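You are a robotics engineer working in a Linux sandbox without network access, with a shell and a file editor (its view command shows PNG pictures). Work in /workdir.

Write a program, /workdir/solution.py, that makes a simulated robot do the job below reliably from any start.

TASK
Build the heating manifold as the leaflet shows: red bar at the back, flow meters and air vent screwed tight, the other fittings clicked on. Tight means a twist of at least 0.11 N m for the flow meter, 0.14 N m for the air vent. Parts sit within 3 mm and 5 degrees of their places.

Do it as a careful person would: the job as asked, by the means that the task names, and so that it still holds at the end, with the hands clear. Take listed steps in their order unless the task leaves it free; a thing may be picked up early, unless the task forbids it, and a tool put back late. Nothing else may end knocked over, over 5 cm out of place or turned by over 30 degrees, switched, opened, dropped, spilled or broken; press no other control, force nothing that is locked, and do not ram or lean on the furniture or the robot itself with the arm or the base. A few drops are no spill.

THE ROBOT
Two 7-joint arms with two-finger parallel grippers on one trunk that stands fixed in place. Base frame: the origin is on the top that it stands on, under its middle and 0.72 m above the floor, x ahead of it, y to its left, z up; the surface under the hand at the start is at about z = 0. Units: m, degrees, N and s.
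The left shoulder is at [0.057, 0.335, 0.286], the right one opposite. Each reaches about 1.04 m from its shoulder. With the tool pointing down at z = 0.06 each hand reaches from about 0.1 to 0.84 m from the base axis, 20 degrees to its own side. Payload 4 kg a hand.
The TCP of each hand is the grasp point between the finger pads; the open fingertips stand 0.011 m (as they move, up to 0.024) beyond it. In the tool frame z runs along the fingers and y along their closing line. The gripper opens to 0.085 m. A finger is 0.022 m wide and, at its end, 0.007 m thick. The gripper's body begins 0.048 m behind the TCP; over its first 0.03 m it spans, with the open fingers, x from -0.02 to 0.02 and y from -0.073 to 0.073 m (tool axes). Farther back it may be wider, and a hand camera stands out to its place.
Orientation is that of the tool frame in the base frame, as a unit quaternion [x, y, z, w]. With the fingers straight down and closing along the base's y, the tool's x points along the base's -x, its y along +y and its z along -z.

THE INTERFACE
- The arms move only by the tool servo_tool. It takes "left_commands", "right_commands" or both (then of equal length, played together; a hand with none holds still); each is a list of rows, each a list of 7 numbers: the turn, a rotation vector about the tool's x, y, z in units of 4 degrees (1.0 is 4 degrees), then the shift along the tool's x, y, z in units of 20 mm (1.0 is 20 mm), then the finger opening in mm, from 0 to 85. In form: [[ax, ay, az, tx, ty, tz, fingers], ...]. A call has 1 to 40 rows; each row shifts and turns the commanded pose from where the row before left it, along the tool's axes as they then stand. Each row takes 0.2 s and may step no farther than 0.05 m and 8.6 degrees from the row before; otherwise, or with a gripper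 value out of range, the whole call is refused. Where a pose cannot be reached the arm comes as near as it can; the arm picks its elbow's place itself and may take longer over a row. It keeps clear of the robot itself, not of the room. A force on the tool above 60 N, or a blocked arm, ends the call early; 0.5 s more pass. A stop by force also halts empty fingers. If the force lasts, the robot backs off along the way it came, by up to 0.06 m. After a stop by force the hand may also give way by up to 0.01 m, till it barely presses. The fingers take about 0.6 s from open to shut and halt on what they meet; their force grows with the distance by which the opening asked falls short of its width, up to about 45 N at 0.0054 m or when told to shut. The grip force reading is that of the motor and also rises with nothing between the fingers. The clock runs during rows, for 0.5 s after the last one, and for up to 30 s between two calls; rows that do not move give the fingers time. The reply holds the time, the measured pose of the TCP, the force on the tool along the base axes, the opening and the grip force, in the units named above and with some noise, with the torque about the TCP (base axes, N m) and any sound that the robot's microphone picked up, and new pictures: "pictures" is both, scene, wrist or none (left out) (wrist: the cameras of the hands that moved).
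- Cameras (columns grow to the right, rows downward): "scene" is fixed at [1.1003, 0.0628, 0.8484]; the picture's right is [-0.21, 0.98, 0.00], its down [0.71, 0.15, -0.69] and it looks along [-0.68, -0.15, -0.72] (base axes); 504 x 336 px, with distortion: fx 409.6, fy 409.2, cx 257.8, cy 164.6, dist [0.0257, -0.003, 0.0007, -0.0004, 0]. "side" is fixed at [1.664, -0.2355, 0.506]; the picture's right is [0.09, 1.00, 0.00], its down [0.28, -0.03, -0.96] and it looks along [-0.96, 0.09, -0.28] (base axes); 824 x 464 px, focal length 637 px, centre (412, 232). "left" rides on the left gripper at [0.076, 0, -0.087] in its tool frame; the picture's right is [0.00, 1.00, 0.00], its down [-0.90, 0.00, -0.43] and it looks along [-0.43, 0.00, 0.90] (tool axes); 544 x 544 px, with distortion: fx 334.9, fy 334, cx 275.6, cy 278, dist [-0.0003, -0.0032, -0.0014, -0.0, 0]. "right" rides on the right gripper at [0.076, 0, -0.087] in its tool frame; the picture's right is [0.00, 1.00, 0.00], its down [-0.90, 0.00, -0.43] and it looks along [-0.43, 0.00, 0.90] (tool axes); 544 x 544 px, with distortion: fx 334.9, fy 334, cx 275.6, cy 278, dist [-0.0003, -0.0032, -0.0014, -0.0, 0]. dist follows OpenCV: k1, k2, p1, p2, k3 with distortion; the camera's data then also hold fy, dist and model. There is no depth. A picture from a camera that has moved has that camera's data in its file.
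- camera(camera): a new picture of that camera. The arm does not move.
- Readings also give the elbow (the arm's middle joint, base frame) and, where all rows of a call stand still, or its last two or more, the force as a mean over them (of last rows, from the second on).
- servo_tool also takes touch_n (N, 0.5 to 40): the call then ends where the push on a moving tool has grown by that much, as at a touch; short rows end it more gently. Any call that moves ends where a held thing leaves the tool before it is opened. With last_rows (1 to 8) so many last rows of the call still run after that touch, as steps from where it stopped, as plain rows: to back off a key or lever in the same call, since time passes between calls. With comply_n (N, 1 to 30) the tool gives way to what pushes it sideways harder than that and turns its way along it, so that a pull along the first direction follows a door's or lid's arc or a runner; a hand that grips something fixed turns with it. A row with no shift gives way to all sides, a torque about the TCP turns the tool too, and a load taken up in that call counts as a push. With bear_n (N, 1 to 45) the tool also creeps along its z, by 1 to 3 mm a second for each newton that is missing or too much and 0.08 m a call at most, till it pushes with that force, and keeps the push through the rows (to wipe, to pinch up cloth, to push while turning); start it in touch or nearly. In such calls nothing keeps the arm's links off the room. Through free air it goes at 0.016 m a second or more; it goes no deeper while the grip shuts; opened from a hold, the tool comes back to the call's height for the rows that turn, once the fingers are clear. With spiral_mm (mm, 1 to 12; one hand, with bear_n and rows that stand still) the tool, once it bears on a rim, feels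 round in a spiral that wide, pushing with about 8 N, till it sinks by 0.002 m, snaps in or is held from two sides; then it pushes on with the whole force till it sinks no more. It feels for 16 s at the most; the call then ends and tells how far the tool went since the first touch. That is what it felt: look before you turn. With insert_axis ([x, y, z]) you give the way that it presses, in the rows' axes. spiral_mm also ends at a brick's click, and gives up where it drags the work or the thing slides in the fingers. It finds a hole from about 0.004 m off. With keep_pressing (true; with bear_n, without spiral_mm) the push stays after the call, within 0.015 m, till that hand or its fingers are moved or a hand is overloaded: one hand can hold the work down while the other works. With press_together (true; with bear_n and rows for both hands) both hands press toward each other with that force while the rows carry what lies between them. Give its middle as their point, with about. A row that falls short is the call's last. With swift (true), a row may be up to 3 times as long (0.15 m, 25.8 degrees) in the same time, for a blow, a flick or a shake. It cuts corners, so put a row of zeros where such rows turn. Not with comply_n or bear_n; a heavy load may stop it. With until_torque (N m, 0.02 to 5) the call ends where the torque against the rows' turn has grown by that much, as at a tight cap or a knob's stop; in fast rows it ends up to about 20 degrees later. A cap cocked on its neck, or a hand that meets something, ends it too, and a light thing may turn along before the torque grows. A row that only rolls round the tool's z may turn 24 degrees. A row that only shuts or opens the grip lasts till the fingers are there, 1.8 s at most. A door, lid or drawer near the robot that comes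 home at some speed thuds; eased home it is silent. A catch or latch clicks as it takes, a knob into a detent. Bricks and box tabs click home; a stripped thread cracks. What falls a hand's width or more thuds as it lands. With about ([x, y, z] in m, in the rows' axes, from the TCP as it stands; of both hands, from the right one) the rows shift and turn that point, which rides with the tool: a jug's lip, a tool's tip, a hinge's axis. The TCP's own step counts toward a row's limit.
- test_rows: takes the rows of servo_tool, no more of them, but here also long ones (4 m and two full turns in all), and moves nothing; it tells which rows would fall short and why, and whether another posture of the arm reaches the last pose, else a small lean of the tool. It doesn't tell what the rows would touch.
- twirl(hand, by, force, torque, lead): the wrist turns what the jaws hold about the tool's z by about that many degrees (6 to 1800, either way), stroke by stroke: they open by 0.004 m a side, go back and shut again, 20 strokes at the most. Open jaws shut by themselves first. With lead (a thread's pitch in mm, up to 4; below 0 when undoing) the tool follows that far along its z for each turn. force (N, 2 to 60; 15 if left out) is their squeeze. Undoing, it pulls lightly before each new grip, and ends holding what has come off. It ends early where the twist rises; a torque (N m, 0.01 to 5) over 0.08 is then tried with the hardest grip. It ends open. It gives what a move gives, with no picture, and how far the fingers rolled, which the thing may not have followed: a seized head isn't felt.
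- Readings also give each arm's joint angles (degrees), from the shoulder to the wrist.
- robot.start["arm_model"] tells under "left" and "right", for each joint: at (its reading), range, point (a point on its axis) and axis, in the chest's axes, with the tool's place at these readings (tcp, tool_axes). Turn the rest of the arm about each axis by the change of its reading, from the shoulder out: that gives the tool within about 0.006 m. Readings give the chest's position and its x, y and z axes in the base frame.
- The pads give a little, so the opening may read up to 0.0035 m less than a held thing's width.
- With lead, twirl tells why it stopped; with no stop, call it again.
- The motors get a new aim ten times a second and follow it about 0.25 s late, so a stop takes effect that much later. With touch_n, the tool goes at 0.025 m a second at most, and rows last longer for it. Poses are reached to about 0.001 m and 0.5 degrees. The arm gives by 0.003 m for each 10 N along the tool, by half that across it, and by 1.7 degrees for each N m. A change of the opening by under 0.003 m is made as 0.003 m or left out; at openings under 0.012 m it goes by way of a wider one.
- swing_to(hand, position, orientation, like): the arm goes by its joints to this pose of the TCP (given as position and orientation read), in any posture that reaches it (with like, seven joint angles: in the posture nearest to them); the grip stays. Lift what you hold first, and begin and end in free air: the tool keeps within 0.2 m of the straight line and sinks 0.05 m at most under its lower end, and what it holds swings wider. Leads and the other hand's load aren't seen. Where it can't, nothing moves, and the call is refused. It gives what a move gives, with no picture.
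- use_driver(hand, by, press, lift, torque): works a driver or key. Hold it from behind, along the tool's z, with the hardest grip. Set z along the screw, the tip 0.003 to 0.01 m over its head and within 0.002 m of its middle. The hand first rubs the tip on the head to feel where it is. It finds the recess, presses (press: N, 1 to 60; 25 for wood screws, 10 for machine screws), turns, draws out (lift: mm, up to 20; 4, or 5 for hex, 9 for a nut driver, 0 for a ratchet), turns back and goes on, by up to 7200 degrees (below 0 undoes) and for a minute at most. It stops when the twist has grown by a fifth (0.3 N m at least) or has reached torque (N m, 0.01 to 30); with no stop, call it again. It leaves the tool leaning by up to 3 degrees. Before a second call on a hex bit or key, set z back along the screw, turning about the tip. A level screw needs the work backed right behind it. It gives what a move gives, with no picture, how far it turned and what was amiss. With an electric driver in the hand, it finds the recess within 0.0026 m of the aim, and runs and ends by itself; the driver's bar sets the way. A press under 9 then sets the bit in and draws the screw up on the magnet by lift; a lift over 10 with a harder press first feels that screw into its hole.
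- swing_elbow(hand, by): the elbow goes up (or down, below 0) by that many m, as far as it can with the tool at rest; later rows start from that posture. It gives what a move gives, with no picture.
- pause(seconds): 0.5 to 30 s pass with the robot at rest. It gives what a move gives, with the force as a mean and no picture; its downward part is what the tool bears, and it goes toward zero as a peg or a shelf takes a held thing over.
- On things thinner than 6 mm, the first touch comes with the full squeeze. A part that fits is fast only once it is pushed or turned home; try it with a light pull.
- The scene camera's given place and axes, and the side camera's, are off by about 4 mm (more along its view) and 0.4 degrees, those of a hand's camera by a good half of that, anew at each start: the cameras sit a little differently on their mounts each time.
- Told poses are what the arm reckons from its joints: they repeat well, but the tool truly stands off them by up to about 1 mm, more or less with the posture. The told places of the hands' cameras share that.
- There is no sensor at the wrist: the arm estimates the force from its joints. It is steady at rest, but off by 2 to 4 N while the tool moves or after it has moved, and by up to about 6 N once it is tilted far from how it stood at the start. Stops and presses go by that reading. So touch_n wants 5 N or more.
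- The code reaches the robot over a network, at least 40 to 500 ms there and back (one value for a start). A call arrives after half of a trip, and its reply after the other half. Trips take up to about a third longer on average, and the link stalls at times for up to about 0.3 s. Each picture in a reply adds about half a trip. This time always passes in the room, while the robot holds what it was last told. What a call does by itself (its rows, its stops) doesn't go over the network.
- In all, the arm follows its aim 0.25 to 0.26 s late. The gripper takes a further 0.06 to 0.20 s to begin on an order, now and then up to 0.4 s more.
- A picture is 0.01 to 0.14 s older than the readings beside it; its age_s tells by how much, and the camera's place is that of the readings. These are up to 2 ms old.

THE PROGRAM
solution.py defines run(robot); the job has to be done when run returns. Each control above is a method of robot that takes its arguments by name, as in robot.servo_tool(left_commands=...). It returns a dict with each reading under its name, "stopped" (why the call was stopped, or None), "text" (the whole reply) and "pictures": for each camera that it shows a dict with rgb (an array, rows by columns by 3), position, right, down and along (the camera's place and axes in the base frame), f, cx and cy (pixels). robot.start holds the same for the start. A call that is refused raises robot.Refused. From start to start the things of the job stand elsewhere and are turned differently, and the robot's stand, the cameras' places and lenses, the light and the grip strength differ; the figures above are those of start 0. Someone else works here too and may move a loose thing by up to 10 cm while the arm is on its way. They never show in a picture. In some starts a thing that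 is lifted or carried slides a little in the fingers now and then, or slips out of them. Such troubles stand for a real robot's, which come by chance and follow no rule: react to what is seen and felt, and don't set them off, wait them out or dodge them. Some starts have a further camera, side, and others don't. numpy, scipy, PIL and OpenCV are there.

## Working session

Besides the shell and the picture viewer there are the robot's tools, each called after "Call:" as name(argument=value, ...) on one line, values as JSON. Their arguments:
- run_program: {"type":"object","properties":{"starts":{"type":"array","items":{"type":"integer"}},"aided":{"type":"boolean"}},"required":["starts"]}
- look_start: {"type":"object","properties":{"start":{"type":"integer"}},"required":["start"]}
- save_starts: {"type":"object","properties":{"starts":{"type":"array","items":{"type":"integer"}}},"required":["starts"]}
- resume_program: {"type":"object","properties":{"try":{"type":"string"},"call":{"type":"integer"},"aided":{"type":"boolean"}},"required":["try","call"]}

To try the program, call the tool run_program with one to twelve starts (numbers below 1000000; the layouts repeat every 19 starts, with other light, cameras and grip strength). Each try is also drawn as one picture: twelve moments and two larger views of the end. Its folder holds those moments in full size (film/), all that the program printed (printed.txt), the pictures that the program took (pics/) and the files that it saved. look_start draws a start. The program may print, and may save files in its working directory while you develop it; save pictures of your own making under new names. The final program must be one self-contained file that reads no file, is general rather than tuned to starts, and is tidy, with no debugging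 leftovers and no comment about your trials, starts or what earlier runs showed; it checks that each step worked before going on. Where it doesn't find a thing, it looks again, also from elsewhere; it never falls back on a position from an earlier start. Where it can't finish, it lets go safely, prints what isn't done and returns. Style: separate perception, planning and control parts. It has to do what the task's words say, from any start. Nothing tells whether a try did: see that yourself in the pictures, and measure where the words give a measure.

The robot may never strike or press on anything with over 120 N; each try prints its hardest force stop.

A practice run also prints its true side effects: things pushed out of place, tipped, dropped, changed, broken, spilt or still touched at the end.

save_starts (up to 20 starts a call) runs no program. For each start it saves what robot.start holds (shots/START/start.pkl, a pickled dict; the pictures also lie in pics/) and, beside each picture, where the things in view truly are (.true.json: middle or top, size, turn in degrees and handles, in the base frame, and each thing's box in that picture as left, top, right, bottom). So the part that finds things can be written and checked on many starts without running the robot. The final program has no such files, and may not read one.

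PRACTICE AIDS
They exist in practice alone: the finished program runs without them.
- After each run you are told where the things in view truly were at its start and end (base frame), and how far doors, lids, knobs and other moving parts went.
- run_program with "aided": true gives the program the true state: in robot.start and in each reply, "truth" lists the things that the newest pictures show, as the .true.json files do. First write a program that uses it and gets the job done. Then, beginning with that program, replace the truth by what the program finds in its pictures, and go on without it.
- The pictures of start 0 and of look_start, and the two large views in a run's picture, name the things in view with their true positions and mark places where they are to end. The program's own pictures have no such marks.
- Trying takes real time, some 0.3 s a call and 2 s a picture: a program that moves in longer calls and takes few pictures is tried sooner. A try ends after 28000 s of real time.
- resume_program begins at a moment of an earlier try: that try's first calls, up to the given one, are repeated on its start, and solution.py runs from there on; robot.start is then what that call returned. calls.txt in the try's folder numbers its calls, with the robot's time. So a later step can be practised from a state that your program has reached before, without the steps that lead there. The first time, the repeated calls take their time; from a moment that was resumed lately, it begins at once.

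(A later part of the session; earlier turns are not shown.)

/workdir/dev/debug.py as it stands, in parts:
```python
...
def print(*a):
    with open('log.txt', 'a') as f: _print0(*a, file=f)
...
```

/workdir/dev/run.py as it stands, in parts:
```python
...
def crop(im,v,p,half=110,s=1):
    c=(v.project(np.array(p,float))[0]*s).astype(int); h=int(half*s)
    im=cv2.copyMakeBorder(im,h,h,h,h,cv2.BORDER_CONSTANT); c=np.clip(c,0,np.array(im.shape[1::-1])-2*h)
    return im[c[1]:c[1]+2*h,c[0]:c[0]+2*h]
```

View /workdir/runs/033_start120/film.png

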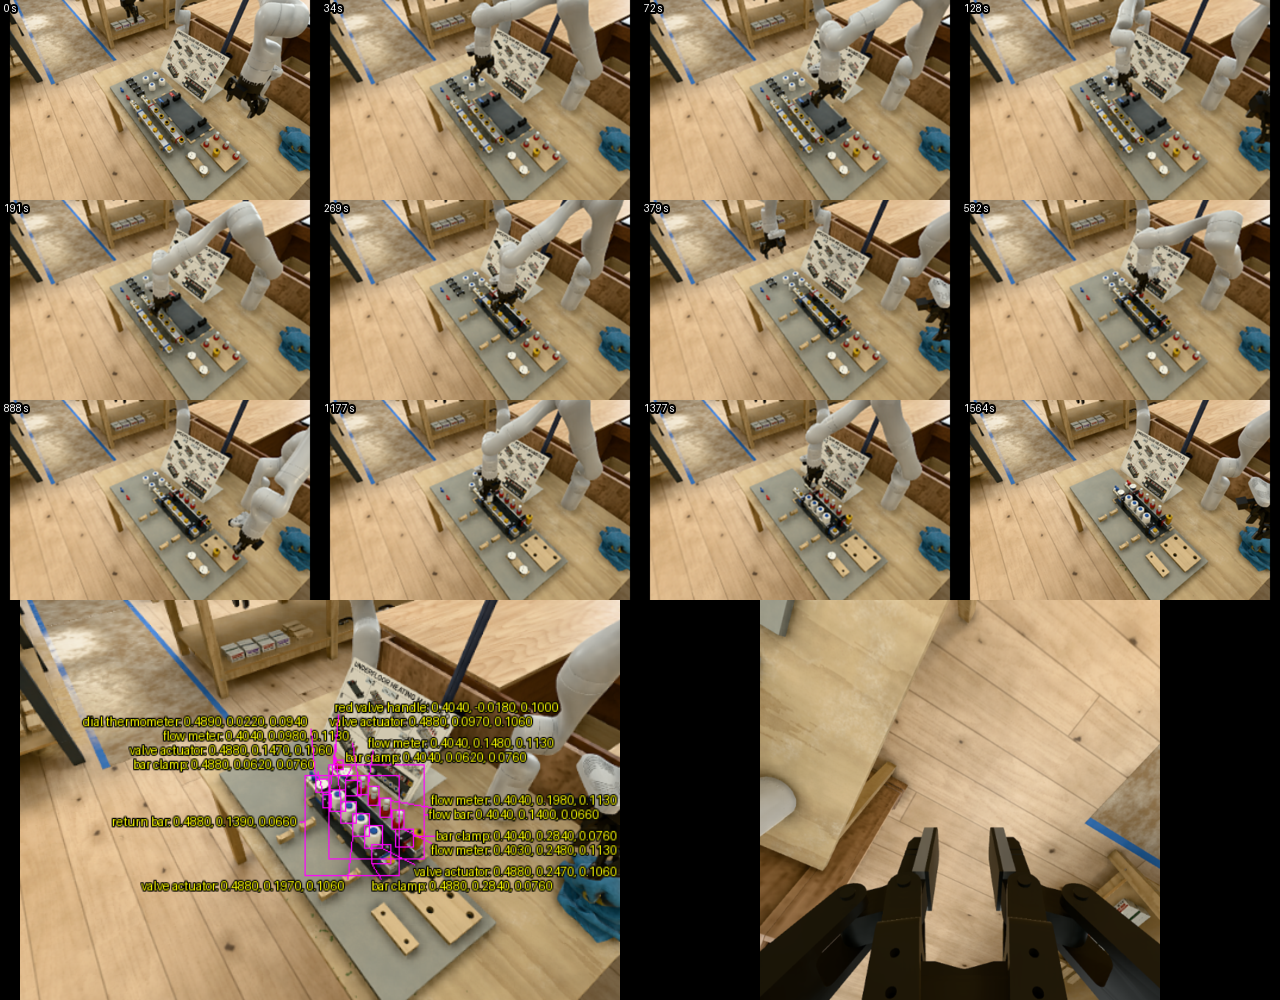

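```bash
cd /workdir; ls runs/033_start120/pics | tail -40 | tr '\n' ' '; echo; tail -110 runs/033_start120/calls.txt | tr '\n' ';'; echo; cat src/20_perception.py
```

```text
484_left.json 484_left.png 497_left.json 497_left.png 500_left.json 500_left.png 502_left.json 502_left.png 505_left.json 505_left.png 508_left.json 508_left.png 511_left.json 511_left.png 524_left.json 524_left.png 533_right.json 533_right.png 535_right.json 535_right.png 537_right.json 537_right.png 540_right.json 540_right.png 543_right.json 543_right.png 552_right.json 552_right.png 555_right.json 555_right.png 557_right.json 557_right.png 559_right.json 559_right.png 562_right.json 562_right.png 566_right.json 566_right.png 579_right.json 579_right.png 
416 1347.2 s servo_tool;417 1348.0 s servo_tool;418 1349.6 s servo_tool;419 1353.4 s servo_tool;420 1354.3 s servo_tool;421 1358.0 s servo_tool;422 1358.8 s servo_tool;423 1360.2 s servo_tool;424 1361.0 s servo_tool;425 1362.5 s servo_tool;426 1369.2 s servo_tool;427 1370.0 s servo_tool;428 1372.0 s servo_tool;429 1373.7 s servo_tool;430 1374.5 s servo_tool;431 1377.2 s servo_tool;432 1379.0 s servo_tool;433 1380.8 s servo_tool;434 1382.7 s servo_tool;435 1384.5 s servo_tool;436 1386.3 s servo_tool;437 1388.2 s servo_tool;438 1389.6 s servo_tool;439 1390.8 s servo_tool;440 1391.9 s servo_tool;441 1393.7 s servo_tool;442 1394.5 s servo_tool;443 1396.2 s servo_tool;444 1402.0 s servo_tool;445 1402.9 s servo_tool;446 1406.6 s servo_tool;447 1407.5 s servo_tool;448 1408.8 s servo_tool;449 1410.5 s servo_tool;450 1411.3 s servo_tool;451 1412.9 s servo_tool;452 1418.5 s servo_tool;453 1419.3 s servo_tool;454 1421.4 s servo_tool;455 1422.8 s servo_tool;456 1423.7 s servo_tool;457 1426.2 s servo_tool;458 1428.0 s servo_tool;459 1429.8 s servo_tool;460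 1431.7 s servo_tool;461 1433.5 s servo_tool;462 1435.3 s servo_tool;463 1437.2 s servo_tool;464 1439.0 s servo_tool;465 1440.4 s servo_tool;466 1441.7 s servo_tool;467 1443.1 s servo_tool;468 1445.0 s servo_tool;469 1445.8 s servo_tool;470 1450.1 s servo_tool;471 1451.9 s servo_tool;472 1457.2 s servo_tool;473 1458.4 s servo_tool;474 1465.0 s servo_tool;475 1466.2 s servo_tool;476 1469.7 s servo_tool;477 1470.5 s servo_tool;478 1474.8 s servo_tool;479 1475.7 s servo_tool;480 1477.0 s servo_tool;481 1477.8 s servo_tool;482 1479.4 s servo_tool;483 1484.0 s servo_tool;484 1484.9 s servo_tool;485 1487.1 s servo_tool;486 1488.9 s servo_tool;487 1489.7 s servo_tool;488 1492.9 s servo_tool;489 1494.7 s servo_tool;490 1496.6 s servo_tool;491 1498.4 s servo_tool;492 1499.8 s servo_tool;493 1501.1 s servo_tool;494 1502.1 s servo_tool;495 1504.0 s servo_tool;496 1504.8 s servo_tool;497 1506.0 s servo_tool;498 1510.3 s servo_tool;499 1511.1 s servo_tool;500 1515.4 s servo_tool;501 1516.3 s servo_tool;502 1517.6 s servo_tool;503 1518.4 s servo_tool;504 1519.9 s servo_tool;505 1524.4 s servo_tool;506 1525.2 s servo_tool;507 1527.4 s servo_tool;508 1529.2 s servo_tool;509 1530.0 s servo_tool;510 1533.2 s servo_tool;511 1535.0 s servo_tool;512 1536.9 s servo_tool;513 1538.7 s servo_tool;514 1540.5 s servo_tool;515 1542.4 s servo_tool;516 1544.2 s servo_tool;517 1545.8 s servo_tool;518 1547.2 s servo_tool;519 1548.5 s servo_tool;520 1549.7 s servo_tool;521 1551.6 s servo_tool;522 1552.4 s servo_tool;523 1555.8 s servo_tool;524 1557.6 s servo_tool;525 1563.7 s servo_tool;
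# ======================================================================================
# Perception: fit the outlines of the solids to the edges in the pictures
# ======================================================================================

def camera_pose(picture):
    axes = np.array([picture["right"], picture["down"], picture["along"]]).T
    return pose_of(1000 * np.array(picture["position"]), axes)


class View:
    """A picture freed of lens distortion, with the place of its camera."""

    def __init__(self, picture, told, mount=np.eye(4), blockers=()):
        self.focal = np.array([picture["f"], picture.get("fy", picture["f"])])
        self.centre = np.array([picture["cx"], picture["cy"]])
        matrix = np.vstack([np.c_[np.diag(self.focal), self.centre], [0, 0, 1]])
        lens = np.array(picture.get("dist", np.zeros(5)), float)
        self.rgb = cv2.undistort(np.asarray(picture["rgb"], np.float32), matrix, lens)
        self.size = np.array(self.rgb.shape[1::-1])
        self.told, self.pose = told, told @ mount
        self.blockers = list(blockers)

    @property
    @lru_cache(maxsize=2)
    def log(self):
        return cv2.GaussianBlur(np.log(np.maximum(self.rgb, 0) + 20), (0, 0), 1.2)

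    @property
    @lru_cache(maxsize=4)
    def slope(self):
        return np.concatenate(np.gradient(self.log, axis=(1, 0)), axis=2)

    def with_blue_darkened(self):
        view, blue = copy(self), self.log @ np.float32([[-0.5], [-0.5], [1]])
        view.rgb = np.maximum((self.rgb + 20) * np.exp(-3.5 * (blue - np.median(blue))) - 20, 0)
        return view

    def project(self, points):
        """The pixels of these points, and which of them lie within the picture."""
        local = apply(inverse(self.pose), points)
        pixels = local[..., :2] / np.maximum(local[..., 2:], 1.0) * self.focal + self.centre
        return pixels, (local[..., 2] > 20) & ((pixels > 5) & (pixels < self.size - 6)).all(-1)

    @staticmethod
    def sample(image, pixels):
        return cv2.remap(image, pixels.astype(np.float32), None, cv2.INTER_LINEAR, borderMode=cv2.BORDER_REPLICATE)


def cast(eye, points, bodies):
    """For the rays from the eye through the points: how far before its point each first meets
    one of the bodies (pairs of shape and pose), and the tone that it meets there."""
    lengths = np.linalg.norm(points - eye, axis=1)
    first, tones = np.full(len(points), np.inf), np.zeros((len(points), 3))
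    for shape, pose in bodies:
        start = apply(inverse(pose), eye)
        rays = (points - eye) / lengths[:, None] @ pose[:3, :3]
        for solid in shape.solids:
            to_centre = solid.centre - start
            near = np.flatnonzero(to_centre @ to_centre - (rays @ to_centre) ** 2 < solid.radius ** 2)
            if not len(near):
                continue
            rate = rays[near] @ solid.planes[:, :3].T + 1e-12
            crossing = -(solid.planes[:, :3] @ start + solid.planes[:, 3]) / rate
            enter = np.where(rate < 0, crossing, -np.inf).max(1)
            leave = np.where(rate > 0, crossing, np.inf).min(1)
            hit = (0 < enter) & (enter < leave) & (enter < first[near])
            first[near[hit]], tones[near[hit]] = enter[hit], solid.tone
    return lengths - first, tones


def outline(shape, pose, view, others=()):
    """The visible colour boundaries of a shape: their points, their outward normals in the
    picture, and the change of colour from outside to inside."""
    eye = view.pose[:3, 3]
    points, along, one, two, tones = shape.edges.transpose(1, 0, 2)
    sight = apply(inverse(pose), eye) - points
    keep = ((one * sight).sum(1) * (two * sight).sum(1) < 0) & view.project(apply(pose, points))[1]
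    outward = unit(np.cross(along[keep], sight[keep]))
    outward *= np.sign((outward * (one + two)[keep]).sum(1))[:, None]
    points, outward = apply(pose, points[keep]), outward @ pose[:3, :3].T
    hidden_by, behind = cast(eye, points + 0.4 * outward, [(shape, pose), *others, *view.blockers])
    contrast = tones[keep] - behind
    seen = (hidden_by < 1.5) & contrast.any(1)
    return points[seen], unit(outward[seen] @ view.pose[:3, :2]), unit(contrast[seen])


@dataclass
class Fit:
    pose: np.ndarray
    support: float = 0.0        # the share of the visible outline that lies on clear edges in the pictures
    evidence: float = 0.0       # the number of its points that do
    mount: np.ndarray = None    # the correction of the camera's place, where that was fitted too


def merit(fit):
    """Tells between rival accounts of one thing, of which some explain only a part of it."""
    return fit.support * fit.evidence


def sweep(shape, pose, views, offsets, others=()):
    """Tries the shape at all these offsets and gives the best."""
    scores, count = np.zeros(len(offsets)), 0
    for view in views:
        points, normals, contrast = outline(shape, pose, view, others)
        if len(points) < 12:
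            continue
        some = np.linspace(0, len(points) - 1, min(len(points), 120)).astype(int)
        pixels, inside = view.project(points[some] + offsets[:, None])
        column, row = np.moveaxis(np.where(inside[..., None], pixels + 0.5, 0).astype(int), -1, 0)
        wanted = -(normals[some, :, None] * contrast[some, None, :]).reshape(-1, 6)
        strength = np.einsum("onk,nk->on", view.slope[row, column], wanted)
        scores += (np.tanh(strength / 0.12) * inside).mean(1) * len(points)
        count += len(points)
    return Fit(shift(*offsets[scores.argmax()]) @ pose, scores.max() / count, scores.max()) if count else Fit(pose)


def grid(reach, step, first=(1, 0, 0), second=(0, 1, 0)):
    steps = np.arange(-reach, reach + 1e-6, step)
    return np.array(list(product(steps, steps))) @ np.array([first, second], float)


def measure_edges(view, points, normals, contrast, reach):
    """How many pixels along its normal the strongest fitting edge lies from each point of an
    outline (NaN where there is none), and how clear that edge is, from 0 to 1."""
    steps = np.arange(-reach - 1, reach + 1.01, 0.25)
    colours = view.sample(view.rgb, view.project(points)[0][:, None] + steps[:, None] * normals[:, None])
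    profile = np.einsum("nsk,nk->ns", colours, contrast) / (colours.mean((1, 2))[:, None] + 20)
    fall = cv2.GaussianBlur(-4 * np.gradient(profile, axis=1), (13, 1), 2.5)
    best = fall[:, 4:-4].argmax(1) + 4
    before, peak, after = (fall[np.arange(len(best)), best + k] for k in (-1, 0, 1))
    offsets = steps[best] + 0.125 * (before - after) / np.minimum(before - 2 * peak + after, -1e-9)
    return np.where((peak > 0.05) & (peak >= before) & (peak >= after), offsets, np.nan), np.tanh(peak / 0.12)


def align(shape, pose, views, spread, others=(), axes=None, mount_spread=None, reaches=(4, 3, 2, 2)):
    """Moves the shape till its outlines lie on the edges in the views. The spread tells how far
    it is likely to be off, along and about the given axes (the base's if left out)."""
    frame = shift(*apply(pose, shape.centre))
    if axes is not None:
        frame[:3, :3] = axes[:3, :3]
    prior = np.r_[spread, mount_spread or np.zeros(6)] + 1e-6
    state, start = np.zeros(12), inverse(frame) @ pose
    mount = np.eye(4)
    for reach in reaches:
        slopes, edges = [], []
        for view in views:
            points, normals, contrast = outline(shape, pose, view, others)
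            if not len(points):
                continue
            eye, camera_axes = view.pose[:3, 3], view.pose[:3, :3]
            local = (points - eye) @ camera_axes
            across = normals * view.focal / local[:, 2:]
            pull = np.c_[across, -(across * local[:, :2]).sum(1) / local[:, 2]] @ camera_axes.T
            slopes.append(np.c_[pull @ frame[:3, :3],
                                np.radians(np.cross(points - frame[:3, 3], pull)) @ frame[:3, :3],
                                -pull @ camera_axes, -np.radians(np.cross(points - eye, pull)) @ camera_axes])
            edges.append(measure_edges(view, points, normals, contrast, reach))
        if not slopes:
            return Fit(pose)
        slopes, (offsets, clearness) = np.concatenate(slopes), np.concatenate(edges, axis=1)
        found = np.isfinite(offsets)
        step = np.zeros(12)
        for tolerance in np.geomspace(reach, 0.6, 5):
            weighted = slopes[found].T / (1 + ((offsets - slopes @ step)[found] / tolerance) ** 2)
            step = np.linalg.solve(weighted @ slopes[found] + np.diag(prior ** -2),
                                   weighted @ offsets[found] - state / prior ** 2)
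        pixels_per_mm = np.linalg.norm(slopes[:, :3], axis=1)
        close = np.abs(offsets - slopes @ step) < np.maximum(1.2, 0.6 * pixels_per_mm)
        evidence = clearness[close].sum()
        state += step
        pose = frame @ shift(*state[:3]) @ turn(*state[3:6]) @ start
        if mount_spread:
            mount = shift(*state[6:9]) @ turn(*state[9:])
            for view in views:
                view.pose = view.told @ mount
    return Fit(pose, evidence / (len(offsets) + 15), evidence, mount)
```

```bash
cd /workdir; python - <<'E'
from PIL import Image, ImageDraw
import glob,os
fs=sorted(glob.glob('runs/033_start120/pics/*.png'))
fs=[f for f in fs if 440<=int(os.path.basename(f).split('_')[0])<=524]
print(fs)
W=4
im=Image.new('RGB',(W*380,((len(fs)+W-1)//W)*340))
for i,f in enumerate(fs):
    p=Image.open(f).crop((150,230,400,454)).resize((380,340),Image.LANCZOS)
    ImageDraw.Draw(p).text((3,3),os.path.basename(f),fill='yellow')
    im.paste(p,((i%W)*380,(i//W)*340))
im.save('/tmp/th120.png')
E
cat src/25_detect.py
```

```text
['runs/033_start120/pics/445_left.png', 'runs/033_start120/pics/448_left.png', 'runs/033_start120/pics/451_left.png', 'runs/033_start120/pics/453_left.png', 'runs/033_start120/pics/456_left.png', 'runs/033_start120/pics/459_left.png', 'runs/033_start120/pics/471_left.png', 'runs/033_start120/pics/474_left.png', 'runs/033_start120/pics/476_left.png', 'runs/033_start120/pics/478_left.png', 'runs/033_start120/pics/481_left.png', 'runs/033_start120/pics/484_left.png', 'runs/033_start120/pics/497_left.png', 'runs/033_start120/pics/500_left.png', 'runs/033_start120/pics/502_left.png', 'runs/033_start120/pics/505_left.png', 'runs/033_start120/pics/508_left.png', 'runs/033_start120/pics/511_left.png', 'runs/033_start120/pics/524_left.png']
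LIKELY = 0.27   # the support from which a part is believed to be where it is expected
SURE = 0.4      # the same for a part that stands anywhere
CLEAR = 0.5     # the same for a part that may lie in any way


@dataclass
class Area:
    """A level rectangle, given in a frame."""
    frame: np.ndarray
    xs: tuple
    ys: tuple

    def points(self, step, height):
        x, y = np.meshgrid(np.arange(*self.xs, step), np.arange(*self.ys, step))
        return apply(at_height(self.frame, height), np.stack([x, y, np.zeros_like(x)], -1))


def spots(view, area, colour, radius, height, count, known=()):
    """The places in the area that look most like a patch of this colour at this height. Those in or
    behind known bodies are left out, and those in front of one of a like colour count for less."""
    step = max(1.0, radius / 5)
    points = area.points(step, height)
    pixels, inside = view.project(points)
    tone = view.sample(view.log @ np.float32(TONES[colour]), pixels)
    inner, outer = (cv2.GaussianBlur(tone, (0, 0), share * radius / step) for share in (0.5, 1.3))
    strength = (inner - outer) * inside
    peaks = (strength == maximum_filter(strength, 5)) & (strength > 0.03)
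    hidden_by, behind = cast(view.pose[:3, 3], points[peaks], known)
    strength = strength[peaks] * np.where(behind @ TONES[colour] > 0, 0.5, 1.0)
    return points[peaks][hidden_by < 0][np.argsort(-strength[hidden_by < 0])][:count]


def guesses(marks, view, area, level, count, known=()):
    """Poses of a part standing on this level that would put its marks on patches of colour in view."""
    found = [spots(view, area, colour, radius, level + place[2], count, known) for colour, radius, place in marks]
    places = np.array([place for _, _, place in marks], float)
    if len(places) == 1:
        return [shift(*spot) @ turn(z=bearing(area.frame[:, 0])) @ shift(*-places[0]) for spot in found[0]]
    span = places[1] - places[0]
    return [shift(*(a + b) / 2) @ turn(z=bearing(b - a) - bearing(span)) @ shift(*-places.mean(0))
            for a, b in product(*found) if abs(np.linalg.norm(b - a) / np.linalg.norm(span) - 1) < 0.12]


def overlap(shape, a, b):
    return distance(a @ shift(z=shape.centre[2]), b @ shift(z=shape.centre[2])) < 14


def is_new(shape, pose, others):
    return not any(other is shape and overlap(shape, pose, place) for other, place in others)


def distinct(shape, fits, least):
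    """The fits with at least this support, the best first, without near repeats."""
    kept = []
    for fit in sorted(fits, key=lambda fit: -fit.support):
        if fit.support >= least and not any(overlap(shape, fit.pose, other.pose) for other in kept):
            kept.append(fit)
    return kept


def level_spread(may_turn):
    return [5, 5, 0.3, 0, 0, 8 if may_turn else 0]


def best_placed(views, shape, pose):
    """The three views that look most squarely at a shape."""
    middle = apply(pose, shape.centre)
    return sorted(views, key=lambda view: -unit(middle - view.pose[:3, 3]) @ view.pose[:3, 2])[:3]


def detect(kind, views, area, level, others=()):
    """Fits of all parts of a kind that stand on this level in the area, the surest first."""
    shape, spread, fits = kind.shape, level_spread(kind.period), []
    yaws = range(0, kind.period, 15) if kind.period and len(kind.marks) == 1 else [0]
    for view in views:
        swept = [sweep(shape, pose @ turn(z=yaw), [view], grid(7.5, 1.5), others)
                 for pose, yaw in product(guesses(kind.marks, view, area, level, 28), yaws)]
        fits += [align(shape, fit.pose, [view], spread, others, reaches=(5, 4, 3))
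                 for fit in distinct(shape, swept, 0.25)]
    fits = [align(shape, fit.pose, best_placed(views, shape, fit.pose), spread, others, reaches=(3, 2, 2))
            for fit in distinct(shape, fits, 0.25)]
    return [replace(fit, pose=at_height(fit.pose, level)) for fit in distinct(shape, fits, SURE)]


def against_shadow(kind, views):
    """Views in which a fallen part stands out from its own shadow: black plastic is as dark as that, but bluer."""
    return [view.with_blue_darkened() for view in views] if kind.fallen_marks[0][0] == "black" else views


def resting_on(level, shape, pose):
    return shift(z=level - apply(pose, shape.corners)[:, 2].min()) @ pose


def attitudes(kind, pose, views, others=(), level=None):
    """Tips and turns a part about its marks in every way, keeping it on a level if one is given.
    Gives the fits that explain most, the best first."""
    shape, pivot = kind.shape, shift(*np.mean([place for _, _, place in kind.fallen_marks], 0))
    middle, poses = shift(*(pose @ pivot)[:3, 3]) @ turn(z=bearing(pose[:, 0])), []
    for tip in range(-165 if kind.period == 360 else 0, 181, 15):
        turns = 2 if len(kind.fallen_marks) == 2 else 24 if kind.period else 1 + int(23 * np.sin(np.radians(tip)))
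        poses += [middle @ turn(z=360 * k / turns) @ turn(*tip * kind.hinge) @ inverse(pivot) for k in range(turns)]
    if level is None:
        swept = [sweep(shape, pose, views, grid(7.5, 1.5)) for pose in poses]
    else:
        swept = [sweep(shape, resting_on(level, shape, pose), views, grid(15, 1.5)) for pose in poses]
    swept = sorted((fit for fit in swept if is_new(shape, fit.pose, others)), key=lambda fit: -fit.evidence)
    fits = [align(shape, fit.pose, views, [5, 5, 5, 10, 10, 10], others, reaches=(5, 4, 3, 2, 2))
            for fit in swept[:3 * len(views)]]
    return sorted(fits, key=merit, reverse=True)


def settled(kind, pose, views, others):
    """The pose without a tilt that is too slight to tell. A round part that does lean gets a level y axis."""
    shape = kind.shape
    upright = shift(*apply(pose, shape.centre)) @ turn(z=bearing(pose[:, 0])) @ shift(*-shape.centre)
    if np.linalg.norm(apply(pose, shape.corners) - apply(upright, shape.corners), axis=1).max() < 5:
        return align(shape, upright, views, [3, 3, 3, 0, 0, 3 * bool(kind.period)], others).pose
    return pose if kind.period else pose @ turn(z=bearing(pose[2]))


def guesses_on_board(kind, views, area, others):
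    """Rough poses of parts that lie on the board."""
    found = []
    for view in views:
        for pose in guesses(kind.fallen_marks, view, area, BOARD_TOP, 2, [*others, *view.blockers]):
            if not any(overlap(kind.shape, pose, other) for other in found):
                found.append(pose)
    return found


def guesses_aloft(kind, views, area, others):
    """Rough poses of parts that lie at any height: one view gives the attitude, the others the distance."""
    shape, rough = kind.shape, []
    for view, level in product(views, (BOARD_TOP, BOARD_TOP + 55)):
        for pose in guesses(kind.fallen_marks, view, area, level, 6, [*others, *view.blockers]):
            pose = attitudes(kind, pose, [view])[0].pose
            depths = np.outer(np.arange(-45, 45, 1.5), unit(apply(pose, shape.centre) - view.pose[:3, 3]))
            rough.append(sweep(shape, pose, best_placed(views, shape, pose), depths))
    rough = [fit for fit in distinct(shape, rough, 0.1) if is_new(shape, fit.pose, others)]
    return [fit.pose for fit in sorted(rough, key=merit)[-6:]]


def detect_fallen(kind, views, area, others):
    """Fits of parts of a kind that lie in any way in the area, on the board or on top of other things."""
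    fits = []
    for guess, level in ((guesses_on_board, BOARD_TOP), (guesses_aloft, None)):
        for pose in guess(kind, views, area, others):
            near = against_shadow(kind, best_placed(views, kind.shape, pose))
            fits += [replace(fit, pose=settled(kind, fit.pose, near, others))
                     for fit in attitudes(kind, pose, near, others, level) if fit.support >= CLEAR]
    return fits


def detect_astray(kind, views, area, others):
    """Rival fits of parts of a kind, standing or fallen. In doubt, a part is taken to stand."""
    standing = [replace(fit, evidence=1.3 * fit.evidence)
                for fit in detect(kind, views, area, BOARD_TOP + kind.raised, others)]
    return [fit for fit in standing + detect_fallen(kind, views, area, others) if fit.evidence > 100]


def bare_spots(views, area, others):
    """Places in the area round which the views show nothing but the plain board."""
    points = area.points(4, BOARD_TOP)
    clutter = np.full(points.shape[:2], np.inf)
    for view in views:
        pixels, inside = view.project(points)
        hidden = cast(view.pose[:3, 3], points.reshape(-1, 3), [*others, *view.blockers])[0] > 0
        edges = view.sample(np.linalg.norm(view.slope, axis=2), pixels)
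        edges[~inside | hidden.reshape(inside.shape)] = np.inf
        clutter = np.minimum(clutter, maximum_filter(edges, 17, mode="constant", cval=np.inf))
    found = []
    for point in points[clutter < 0.06][np.argsort(clutter[clutter < 0.06])]:
        if all(np.linalg.norm(point - other) > 60 for other in found):
            found.append(point)
    return found


def locate(shape, pose, views, others, reach, may_turn):
    """The pose of a thing that is expected near this one, or None if it is not there."""
    start = sweep(shape, pose, views[:1], grid(reach, 1.0), others)
    fit = align(shape, start.pose, views, level_spread(may_turn), others)
    return at_height(fit.pose, pose[2, 3]) if fit.support >= LIKELY else None


def locate_gripped(kind, pose, view):
    """The pose of a part that the closing fingers have pushed a little."""
    fit = align(kind.shape, pose, [view], [1.5, 1.5, 0, 0, 0, 0.3 * bool(kind.period)], reaches=(6, 4, 3, 3))
    return fit.pose if fit.support >= LIKELY else pose


def locate_held(shape, pose, grip, view, tool):
    """The pose of a part that was last seen in the fingers at this pose. One picture tells little
    of depth, so the plainest account wins: it has not moved, it has slid plumb, it has swung."""
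    axes = turn(z=bearing(tool[:, 1]) - 90)
    fit = align(shape, pose, [view], [0, 0.3, 0, 0, 0, 0], axes=axes, reaches=(3, 3))
    start = sweep(shape, fit.pose, [view], np.outer(np.arange(-14, 20, 0.5), (0, 0, 1)))
    slid = align(shape, start.pose, [view], [0, 0.3, 2, 0, 0, 0], axes=axes, reaches=(4, 3, 3))
    if slid.support > fit.support + 0.1:
        fit = slid
    if fit.support < SURE:
        hinge = pose_of(apply(pose, grip.middle), axes[:3, :3])
        swings = np.arange(-90, 91, 6) if grip.along != "y" else np.arange(-18, 19, 6)
        swept = [sweep(shape, hinge @ turn(y=swing) @ inverse(hinge) @ pose, [view],
                       grid(12, 1.0, axes[:3, 0], (0, 0, 1))) for swing in swings]
        start = max(swept, key=merit)
        swung = align(shape, start.pose, [view], [4, 0.5, 4, 0, 6, 0], axes=axes)
        if swung.support > fit.support + 0.25:
            fit = swung
    return fit.pose if fit.support >= LIKELY else pose


def calibrate(shape, pose, views):
    """How a hand's camera really sits on its mount, from views of one thing at several turns
    and heights of the hand. Gives that correction, or None, and the pose of the thing."""
    spread, mount_spread = [10, 10, 0.05, 0, 0, 2], [3, 3, 3, 0.4, 0.4, 0.4]
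    seen = [sweep(shape, pose, [view], grid(24, 1.5)).pose[:3, 3] for view in views]
    start = shift(*np.mean(seen, 0) - pose[:3, 3]) @ pose
    fit = align(shape, start, views, spread, mount_spread=mount_spread, reaches=(14, 10, 7, 5, 3, 2, 2))
    return (fit.mount, at_height(fit.pose, pose[2, 3])) if fit.support >= SURE else (None, pose)
```

View /tmp/th120.png

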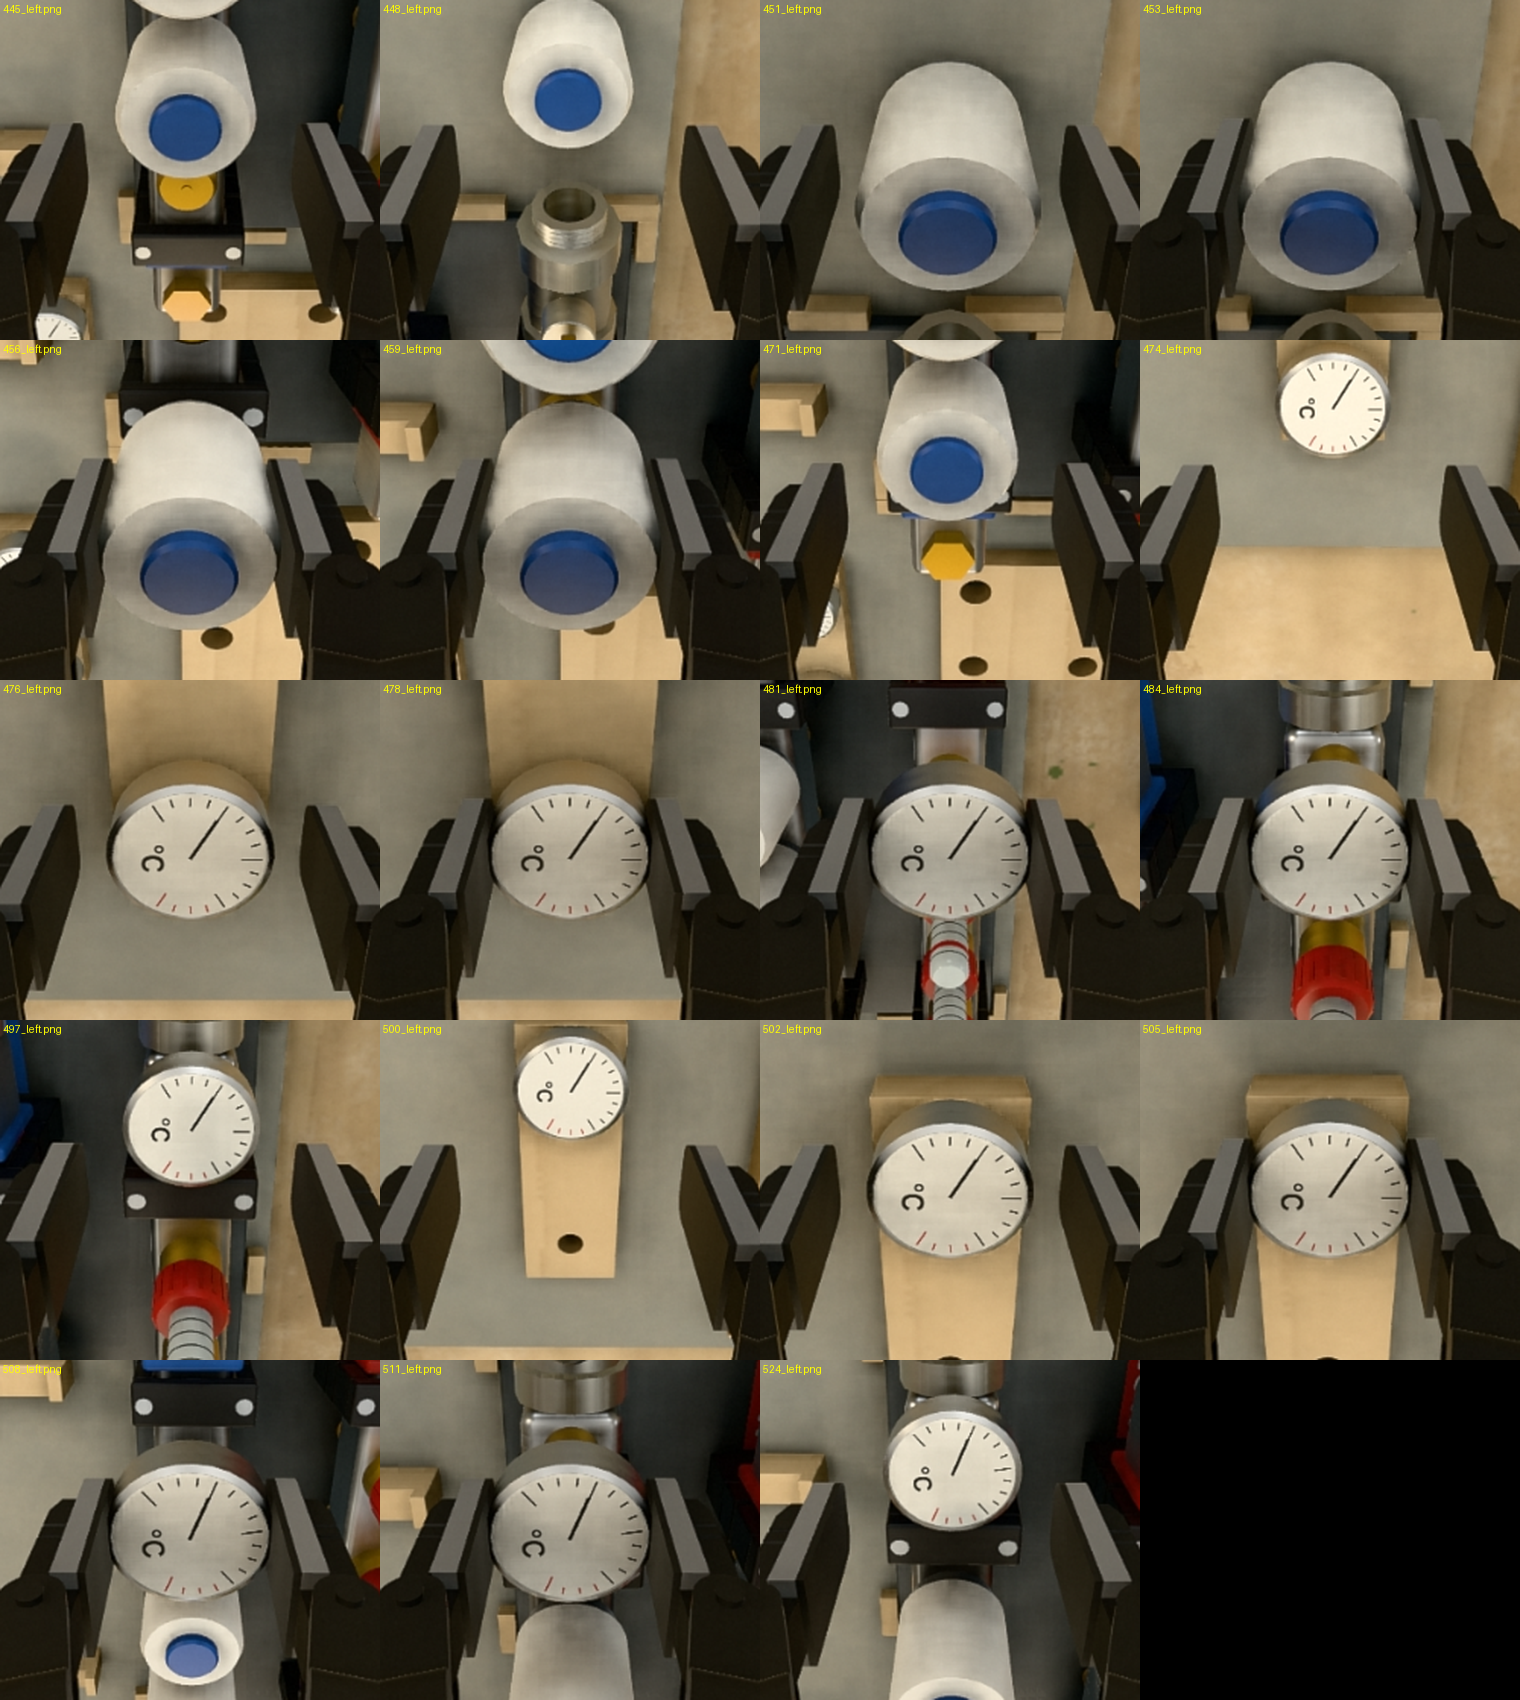

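```bash
cd /workdir; cat src/10_solids.py | sed -n 1,71p; cat dev/debug.py; cat runs/033_start120/pics/508_left.json; ls shots | tr '\n' ' '; ls shots/1 shots/1/pics; ls dev; nproc; free -g
```

```text
# ======================================================================================
# The kit: every part is a few convex solids, with its origin under the middle of its foot
# ======================================================================================

# What sets a colour apart from a grey background, as weights on red, green and blue.
TONES = {"red": (1, -1, 0), "blue": (-1, 0, 1), "brass": (0, 1, -1), "white": (0.5, 0.5, 0.5),
         "black": (-0.5, -0.5, -0.5), "silver": (0.25, 0.25, 0.25), "slate": (-0.25, -0.25, -0.25), "grey": (0, 0, 0)}


class Solid:
    """A convex body of one colour, with points along its edges to compare with pictures."""

    def __init__(self, colour, corners, traced=True):
        self.tone = np.array(TONES[colour], float)
        self.corners = np.array(corners, float)
        hull = ConvexHull(self.corners)
        self.planes = np.unique(hull.equations.round(4), axis=0)
        self.centre = self.corners.mean(0)
        self.radius = np.linalg.norm(self.corners - self.centre, axis=1).max()
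        self.edges = self._edge_points(hull) if traced else np.zeros((0, 5, 3))

    def moved(self, pose):
        solid = copy(self)
        solid.corners, solid.centre = apply(pose, self.corners), apply(pose, self.centre)
        solid.planes = self.planes @ inverse(pose)
        solid.edges = self.edges.copy()
        solid.edges[:, :4] = self.edges[:, :4] @ pose[:3, :3].T
        solid.edges[:, 0] += pose[:3, 3]
        return solid

    def _edge_points(self, hull, spacing=2.0):
        """Rows of: point, direction of its edge, the normals of its two faces, tone."""
        rows = []
        for face, corner in product(range(len(hull.simplices)), range(3)):
            other = hull.neighbors[face, corner]
            one, two = hull.equations[[face, other], :3]
            if face < other and one @ two < 0.9999:
                a, b = self.corners[np.delete(hull.simplices[face], corner)]
                count = int(np.clip(np.linalg.norm(b - a) / spacing, 1, 60))
                rows += [(a + (b - a) * (i + 0.5) / count, unit(b - a), one, two, self.tone)
                         for i in range(count)]
        return np.array(rows)


def lathe(colour, *profile, x=0.0, y=0.0, traced=True):
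    """A round solid about an upright axis; the profile lists (radius, height)."""
    angles = np.arange(28) * 2 * np.pi / 28
    return Solid(colour, [(x + r * np.cos(a), y + r * np.sin(a), z) for r, z in profile for a in angles], traced)


def disc(colour, radius, z, x=0.0, y=0.0):
    return lathe(colour, (radius, z - 0.05), (radius, z + 0.05), x=x, y=y)


def box(colour, xs, ys, zs, traced=True):
    return Solid(colour, list(product(xs, ys, zs)), traced)


def around(middle, half):
    return middle - half, middle + half


class Shape:
    def __init__(self, *solids):
        self.solids = solids
        self.edges = np.concatenate([solid.edges for solid in solids])
        self.corners = np.concatenate([solid.corners for solid in solids])
        self.centre = (self.corners.min(0) + self.corners.max(0)) / 2
        self.height = self.corners[:, 2].max()




# ---------------- dev instrumentation ----------------
import time as _time, traceback as _tb, pickle as _pickle
np.set_printoptions(precision=1, suppress=True, linewidth=200)
_J = [None]; _looks = []
_print0 = print
def print(*a):
    with open('log.txt', 'a') as f: _print0(*a, file=f)
def _F():
    j = _J[0]
    return np.eye(4) if j is None or j.bench is None else j.bench.frame
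def _b(p): return inverse(_F()) @ p
def _f(p):
    q = _b(p); s = 1 if q[2, 2] > 0 else -1
    return f"({q[0,3]:.1f},{q[1,3]:.1f},{q[2,3]:.1f}|{wrap(bearing(q[:,1])-90):.1f}|{np.degrees(np.arcsin(q[0,2]))*s:.1f},{np.degrees(np.arcsin(q[1,2]))*s:.1f})"
def _now():
    j = _J[0]
    return max(a.reply['time'] for a in j.arms) if j else 0
_KINDS = {s.kind.name: s.kind for s in SEATS}; _KINDS['plate'] = PLATE
def _truth(kind, pose):
    j = _J[0]; rep = max((a.reply for a in j.arms), key=lambda r: r['time'])
    t = rep.get('truth')
    if not t: return ''
    t = [x for x in t if x['name'] == kind.name]
    if not t: return ''
    c = apply(pose, (-32.2, 0, 20) if 'bar' in kind.name and kind is not CLAMP else (0, 0, kind.shape.height / 2))
    x = min(t, key=lambda x: np.linalg.norm(1000 * np.array(x['centre']) - c))
    return f" err{(c - 1000*np.array(x['centre'])) @ _F()[:3,:3]} tilt {tilt(pose):.0f}/{x['tilt']}"
_servo0 = Arm._servo
def _extra(rep):
    return ' | '.join(x for x in rep['text'].split('\n') if x and not x.startswith(('left_', 'right_', 'time', 'chest', 'left joints', 'right joints', 'pictures'))).replace("the commanded pose now lies on the row's line, as far along as the tool got", '').replace('the force on the tool changed by as much as was asked', 'TOUCH')
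def _show(a, tag):
    if 'pictures' in tag: _looks.append(dict(t=a.reply['time'], side=a.side, pose=a.pose, gap=a.gap, truth=a.reply.get('truth')))
    l = a.reply; R = _F()[:3, :3]
    print(f"    {a.side[0]} t{l['time']:.0f} {tag} {_f(a.pose)} F{np.array(l[a.side+'_contact_force'])@R} g{a.gap:.1f} q{np.round(l[a.side+'_joint angles']).astype(int)} {_extra(l)}")
def _servo(self, rows, **kw):
    r = _servo0(self, rows, **kw); _show(self, f"{len(rows)}r " + ','.join(kw)); return r
Arm._servo = _servo
_tw0 = Arm.twirl
def _tw(self, *a, **k):
    r = _tw0(self, *a, **k); _show(self, f'twirl {r}'); return r
Arm.twirl = _tw
_re0 = Arm.raise_elbow
def _re(self):
    r, p = self.reply, self.pose; sag = lambda: self.reach.elbow_height(self.pose) - 1000 * self.reply[self.side + '_elbow'][2]
    s = sag(); _re0(self)
    if self.reply is not r: _show(self, f"elbow {s:.0f}>{sag():.0f} moved {distance(p, self.pose):.1f}")
Arm.raise_elbow = _re
_ut0 = Arm.untwist
def _ut(self):
    t = self.twisted; _ut0(self)
    if t: _show(self, f"untwist {self.twisted}")
Arm.untwist = _ut
_cv0 = Arm.can_visit
def _cv(self, stops):
    r = _cv0(self, stops)
    if not r: print('  CANNOT', self.side, len(stops), _f(stops[-1]))
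    return r
Arm.can_visit = _cv
_align0 = align
_lastfit = [None]; _fits = []
def align(*a, **k):
    f = _align0(*a, **k); _lastfit[0] = f; _fits.append(f); del _fits[:-5]; return f
_la0 = Bench.look_again
def _la(self, parts, views, *a, **k):
    p0 = parts[0].pose; r = _la0(self, parts, views, *a, **k); f = _lastfit[0]
    print(f"  LOC {parts[0].kind.name}+{len(parts)-1} {_f(f.pose)} d{(_b(f.pose)-_b(p0))[:3,3]} s{f.support:.2f}{_truth(parts[0].kind, f.pose)}"); return r
Bench.look_again = _la
_lh0 = locate_held
def locate_held(shape, pose, grip, view, tool):
    del _fits[:]; kind = next(k for k in _KINDS.values() if k.shape is shape)
    p = _lh0(shape, pose, grip, view, tool); slid = distance(p, pose) > 1
    print(f"  HELD {kind.name} {'SLID' if slid else ''} {_f(p)} d{(p-pose)[:3,3]@tool[:3,:3]} rot{rotation_between(pose,p)@(pose[:3,:3].T@tool[:3,:3])}{_truth(kind, p)} s", *[f"{f.support:.2f}" for f in _fits]); return p
_lg0 = locate_gripped
def locate_gripped(kind, pose, view):
    p = _lg0(kind, pose, view); print(f"  GRIP {kind.name} {_f(p)} d{(_b(p)-_b(pose))[:3,3]} s{_lastfit[0].support:.2f}{_truth(kind, p)}"); return p
_det0 = detect
def detect(kind, *a, **k):
    t = _time.process_time(); r = _det0(kind, *a, **k); print(f"  DET {kind.name} {_time.process_time()-t:.1f}s", *[_f(p.pose) + f"{p.support:.2f}" for p in r]); return r
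_da0 = detect_astray
def detect_astray(kind, *a, **k):
    t = _time.process_time(); r = _da0(kind, *a, **k); print(f"  ASTRAY {kind.name} {_time.process_time()-t:.1f}s", *[_f(p.pose) + f"{p.support:.2f}/{p.evidence:.0f} t{tilt(p.pose):.0f}{_truth(kind, p.pose)}" for p in sorted(r,key=merit)[::-1][:3]]); return r
_nt0 = Bench.note
def _nt(self, kind, fits):
    n = len(self.parts); _nt0(self, kind, fits)
    if self.holders:
        for p in self.parts[n:]: print(f"  NOTE {kind.name} {_f(p.pose)} t{tilt(p.pose):.0f}{_truth(kind, p.pose)}")
Bench.note = _nt
_bs0 = bare_spots
def bare_spots(*a):
    r = _bs0(*a); print('  BARE', *[apply(inverse(_F()), p)[:2].round() for p in r[:8]], len(r)); return r
_cal0 = calibrate
def calibrate(*a, **k):
    r = _cal0(*a, **k); m = _lastfit[0].mount; print('  CAL', np.round(m[:3, 3], 2).tolist(), np.round(rotation_between(np.eye(4), m), 2).tolist(), _f(r[1]), f"s{_lastfit[0].support:.2f}"); return r
_fit0 = Job.fit
def _fit(self, seat):
    print(f"== {seat} t{_now():.1f} real {_time.time()-_T0:.0f}")
    b = self.bench
    if not self.held: _pickle.dump(dict(frame=b.frame.tolist(), lost=b.lost_at.tolist(), holders=[([s.corners.tolist() for s in sh.solids], p.tolist()) for sh, p in b.holders], parts=[(p.kind.name, p.pose.tolist(), SEATS.index(p.seat) if p.seat else None) for p in b.parts],
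        arms=[(None if a.mount is None else a.mount.tolist(), a.parked, a.opening, None if a.lever is None else a.lever.tolist()) for a in self.arms]), open(f'state_{_now():.1f}.pkl', 'wb'))
    return _fit0(self, seat)
Job.fit = _fit
_ch0 = Job.choose
def _ch(self, *a, **k):
    t = _time.process_time(); p = _ch0(self, *a, **k)
    if p is None: print(f"  NOPLAN {a[0].kind.name} {_f(a[0].pose)} t{tilt(a[0].pose):.0f} {len(a[2])} places {k} {_time.process_time()-t:.1f}s"); return p
    print(f"  PLAN {'fit' if p.final else 'move'} {p.part.kind.name} t{tilt(p.part.pose):.0f}>{tilt(p.target):.0f} w{p.grip.width}/{p.opening} {p.arm.side} part{_f(p.part.pose)} tool{_f(p.part.pose @ p.grasp)} aim{_f(p.aim)} cost {p.cost:.0f} {_time.process_time()-t:.1f}s"); return p
Job.choose = _ch
_mi0 = Mishap.__init__
def _mi(self, *a):
    print('!! MISHAP', *a, f't{_now():.0f}'); _mi0(self, *a)
Mishap.__init__ = _mi
_ji0 = Job.__init__
def _ji(self, robot):
    _ji0(self, robot); _J[0] = self
Job.__init__ = _ji
_run0 = run
_T0 = _time.time()
_STATE = None
def _assemble(self):
    for seat in self.bench.open_seats(): self.persist(self.fit, seat)
def _restore(self):
    b = self.bench = Bench(np.array(_STATE['frame']))
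    b.parts = [Part(_KINDS[n], np.array(p), None if i is None else SEATS[i]) for n, p, i in _STATE['parts']]; b.plate = b.parts[0]
    b.holders = [(Shape(*[Solid('grey', c) for c in cs]), np.array(p)) for cs, p in _STATE.get('holders', [])]
    b.lost_at = np.array(_STATE.get('lost', _STATE['frame']))
    for a, (m, parked, opening, lever) in zip(self.arms, _STATE['arms']):
        a.mount = None if m is None else np.array(m); a.parked = parked; a.opening = opening; a.lever = None if lever is None else np.array(lever)
def _build(self):
    if _STATE: _restore(self)
    else: self.persist(self.find_plate); self.persist(self.survey)
    _assemble(self)
Job.build = _build
def run(robot):
    try: _run0(robot)
    except Exception: print(_tb.format_exc())
    j = _J[0]
    _pickle.dump(dict(looks=_looks, frame=_F(), arms={a.side: (a.lever, a.mount) for a in j.arms}), open('looks.pkl', 'wb'))
    _print0(f"END t{_now():.0f} real {_time.time()-_T0:.0f} cpu {_time.process_time():.0f} open {len(j.bench.open_seats())}")
{"position": [0.4896, -0.0136, 0.2656], "right": [-1.0, -0.0024, 0.0031], "down": [-0.0008, 0.9037, 0.4282], "along": [-0.0038, 0.4282, -0.9037], "f": 334.9, "cx": 275.6, "cy": 278.0, "fy": 334.0, "dist": [-0.0003, -0.0032, -0.0014, -0.0, 0], "model": "radial", "age_s": 0.142}0 1 10 12 13 14 15 16 17 18 2 3 4 5 6 7 8 9 shots/1:
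pics
start.pkl

shots/1/pics:
000_left.json
000_left.png
000_left.true.json
000_right.json
000_right.png
000_right.true.json
000_scene.json
000_scene.png
000_scene.true.json
000_side.json
000_side.png
000_side.true.json
cad.py
d1.py
d2.py
d3.py
d4.py
debug.py
drops.py
e1.py
e2.py
e3.py
e4.py
e5.py
e6.py
e7.py
e8.py
ed.py
elbow.py
f.sh
fall.py
fall2.py
fall3.py
fall4.py
fall5.py
fall6.py
fall7.py
fitcad.py
g.sh
h1.py
h2.py
h3.py
h4.py
held.py
lib.py
plansim.py
pv.py
redetect.py
resume.py
run.py
seeds.py
sh.py
snaps.py
t1.py
t2.py
t3.py
t4.py
t5.py
why.py
x_drop.py
x_dropbar.py
x_lean.py
x_slip.py
x_t1.py
2
               total        used        free      shared  buff/cache   available
Mem:               3           0           3           0           0           3
Swap:              0           0           0
```

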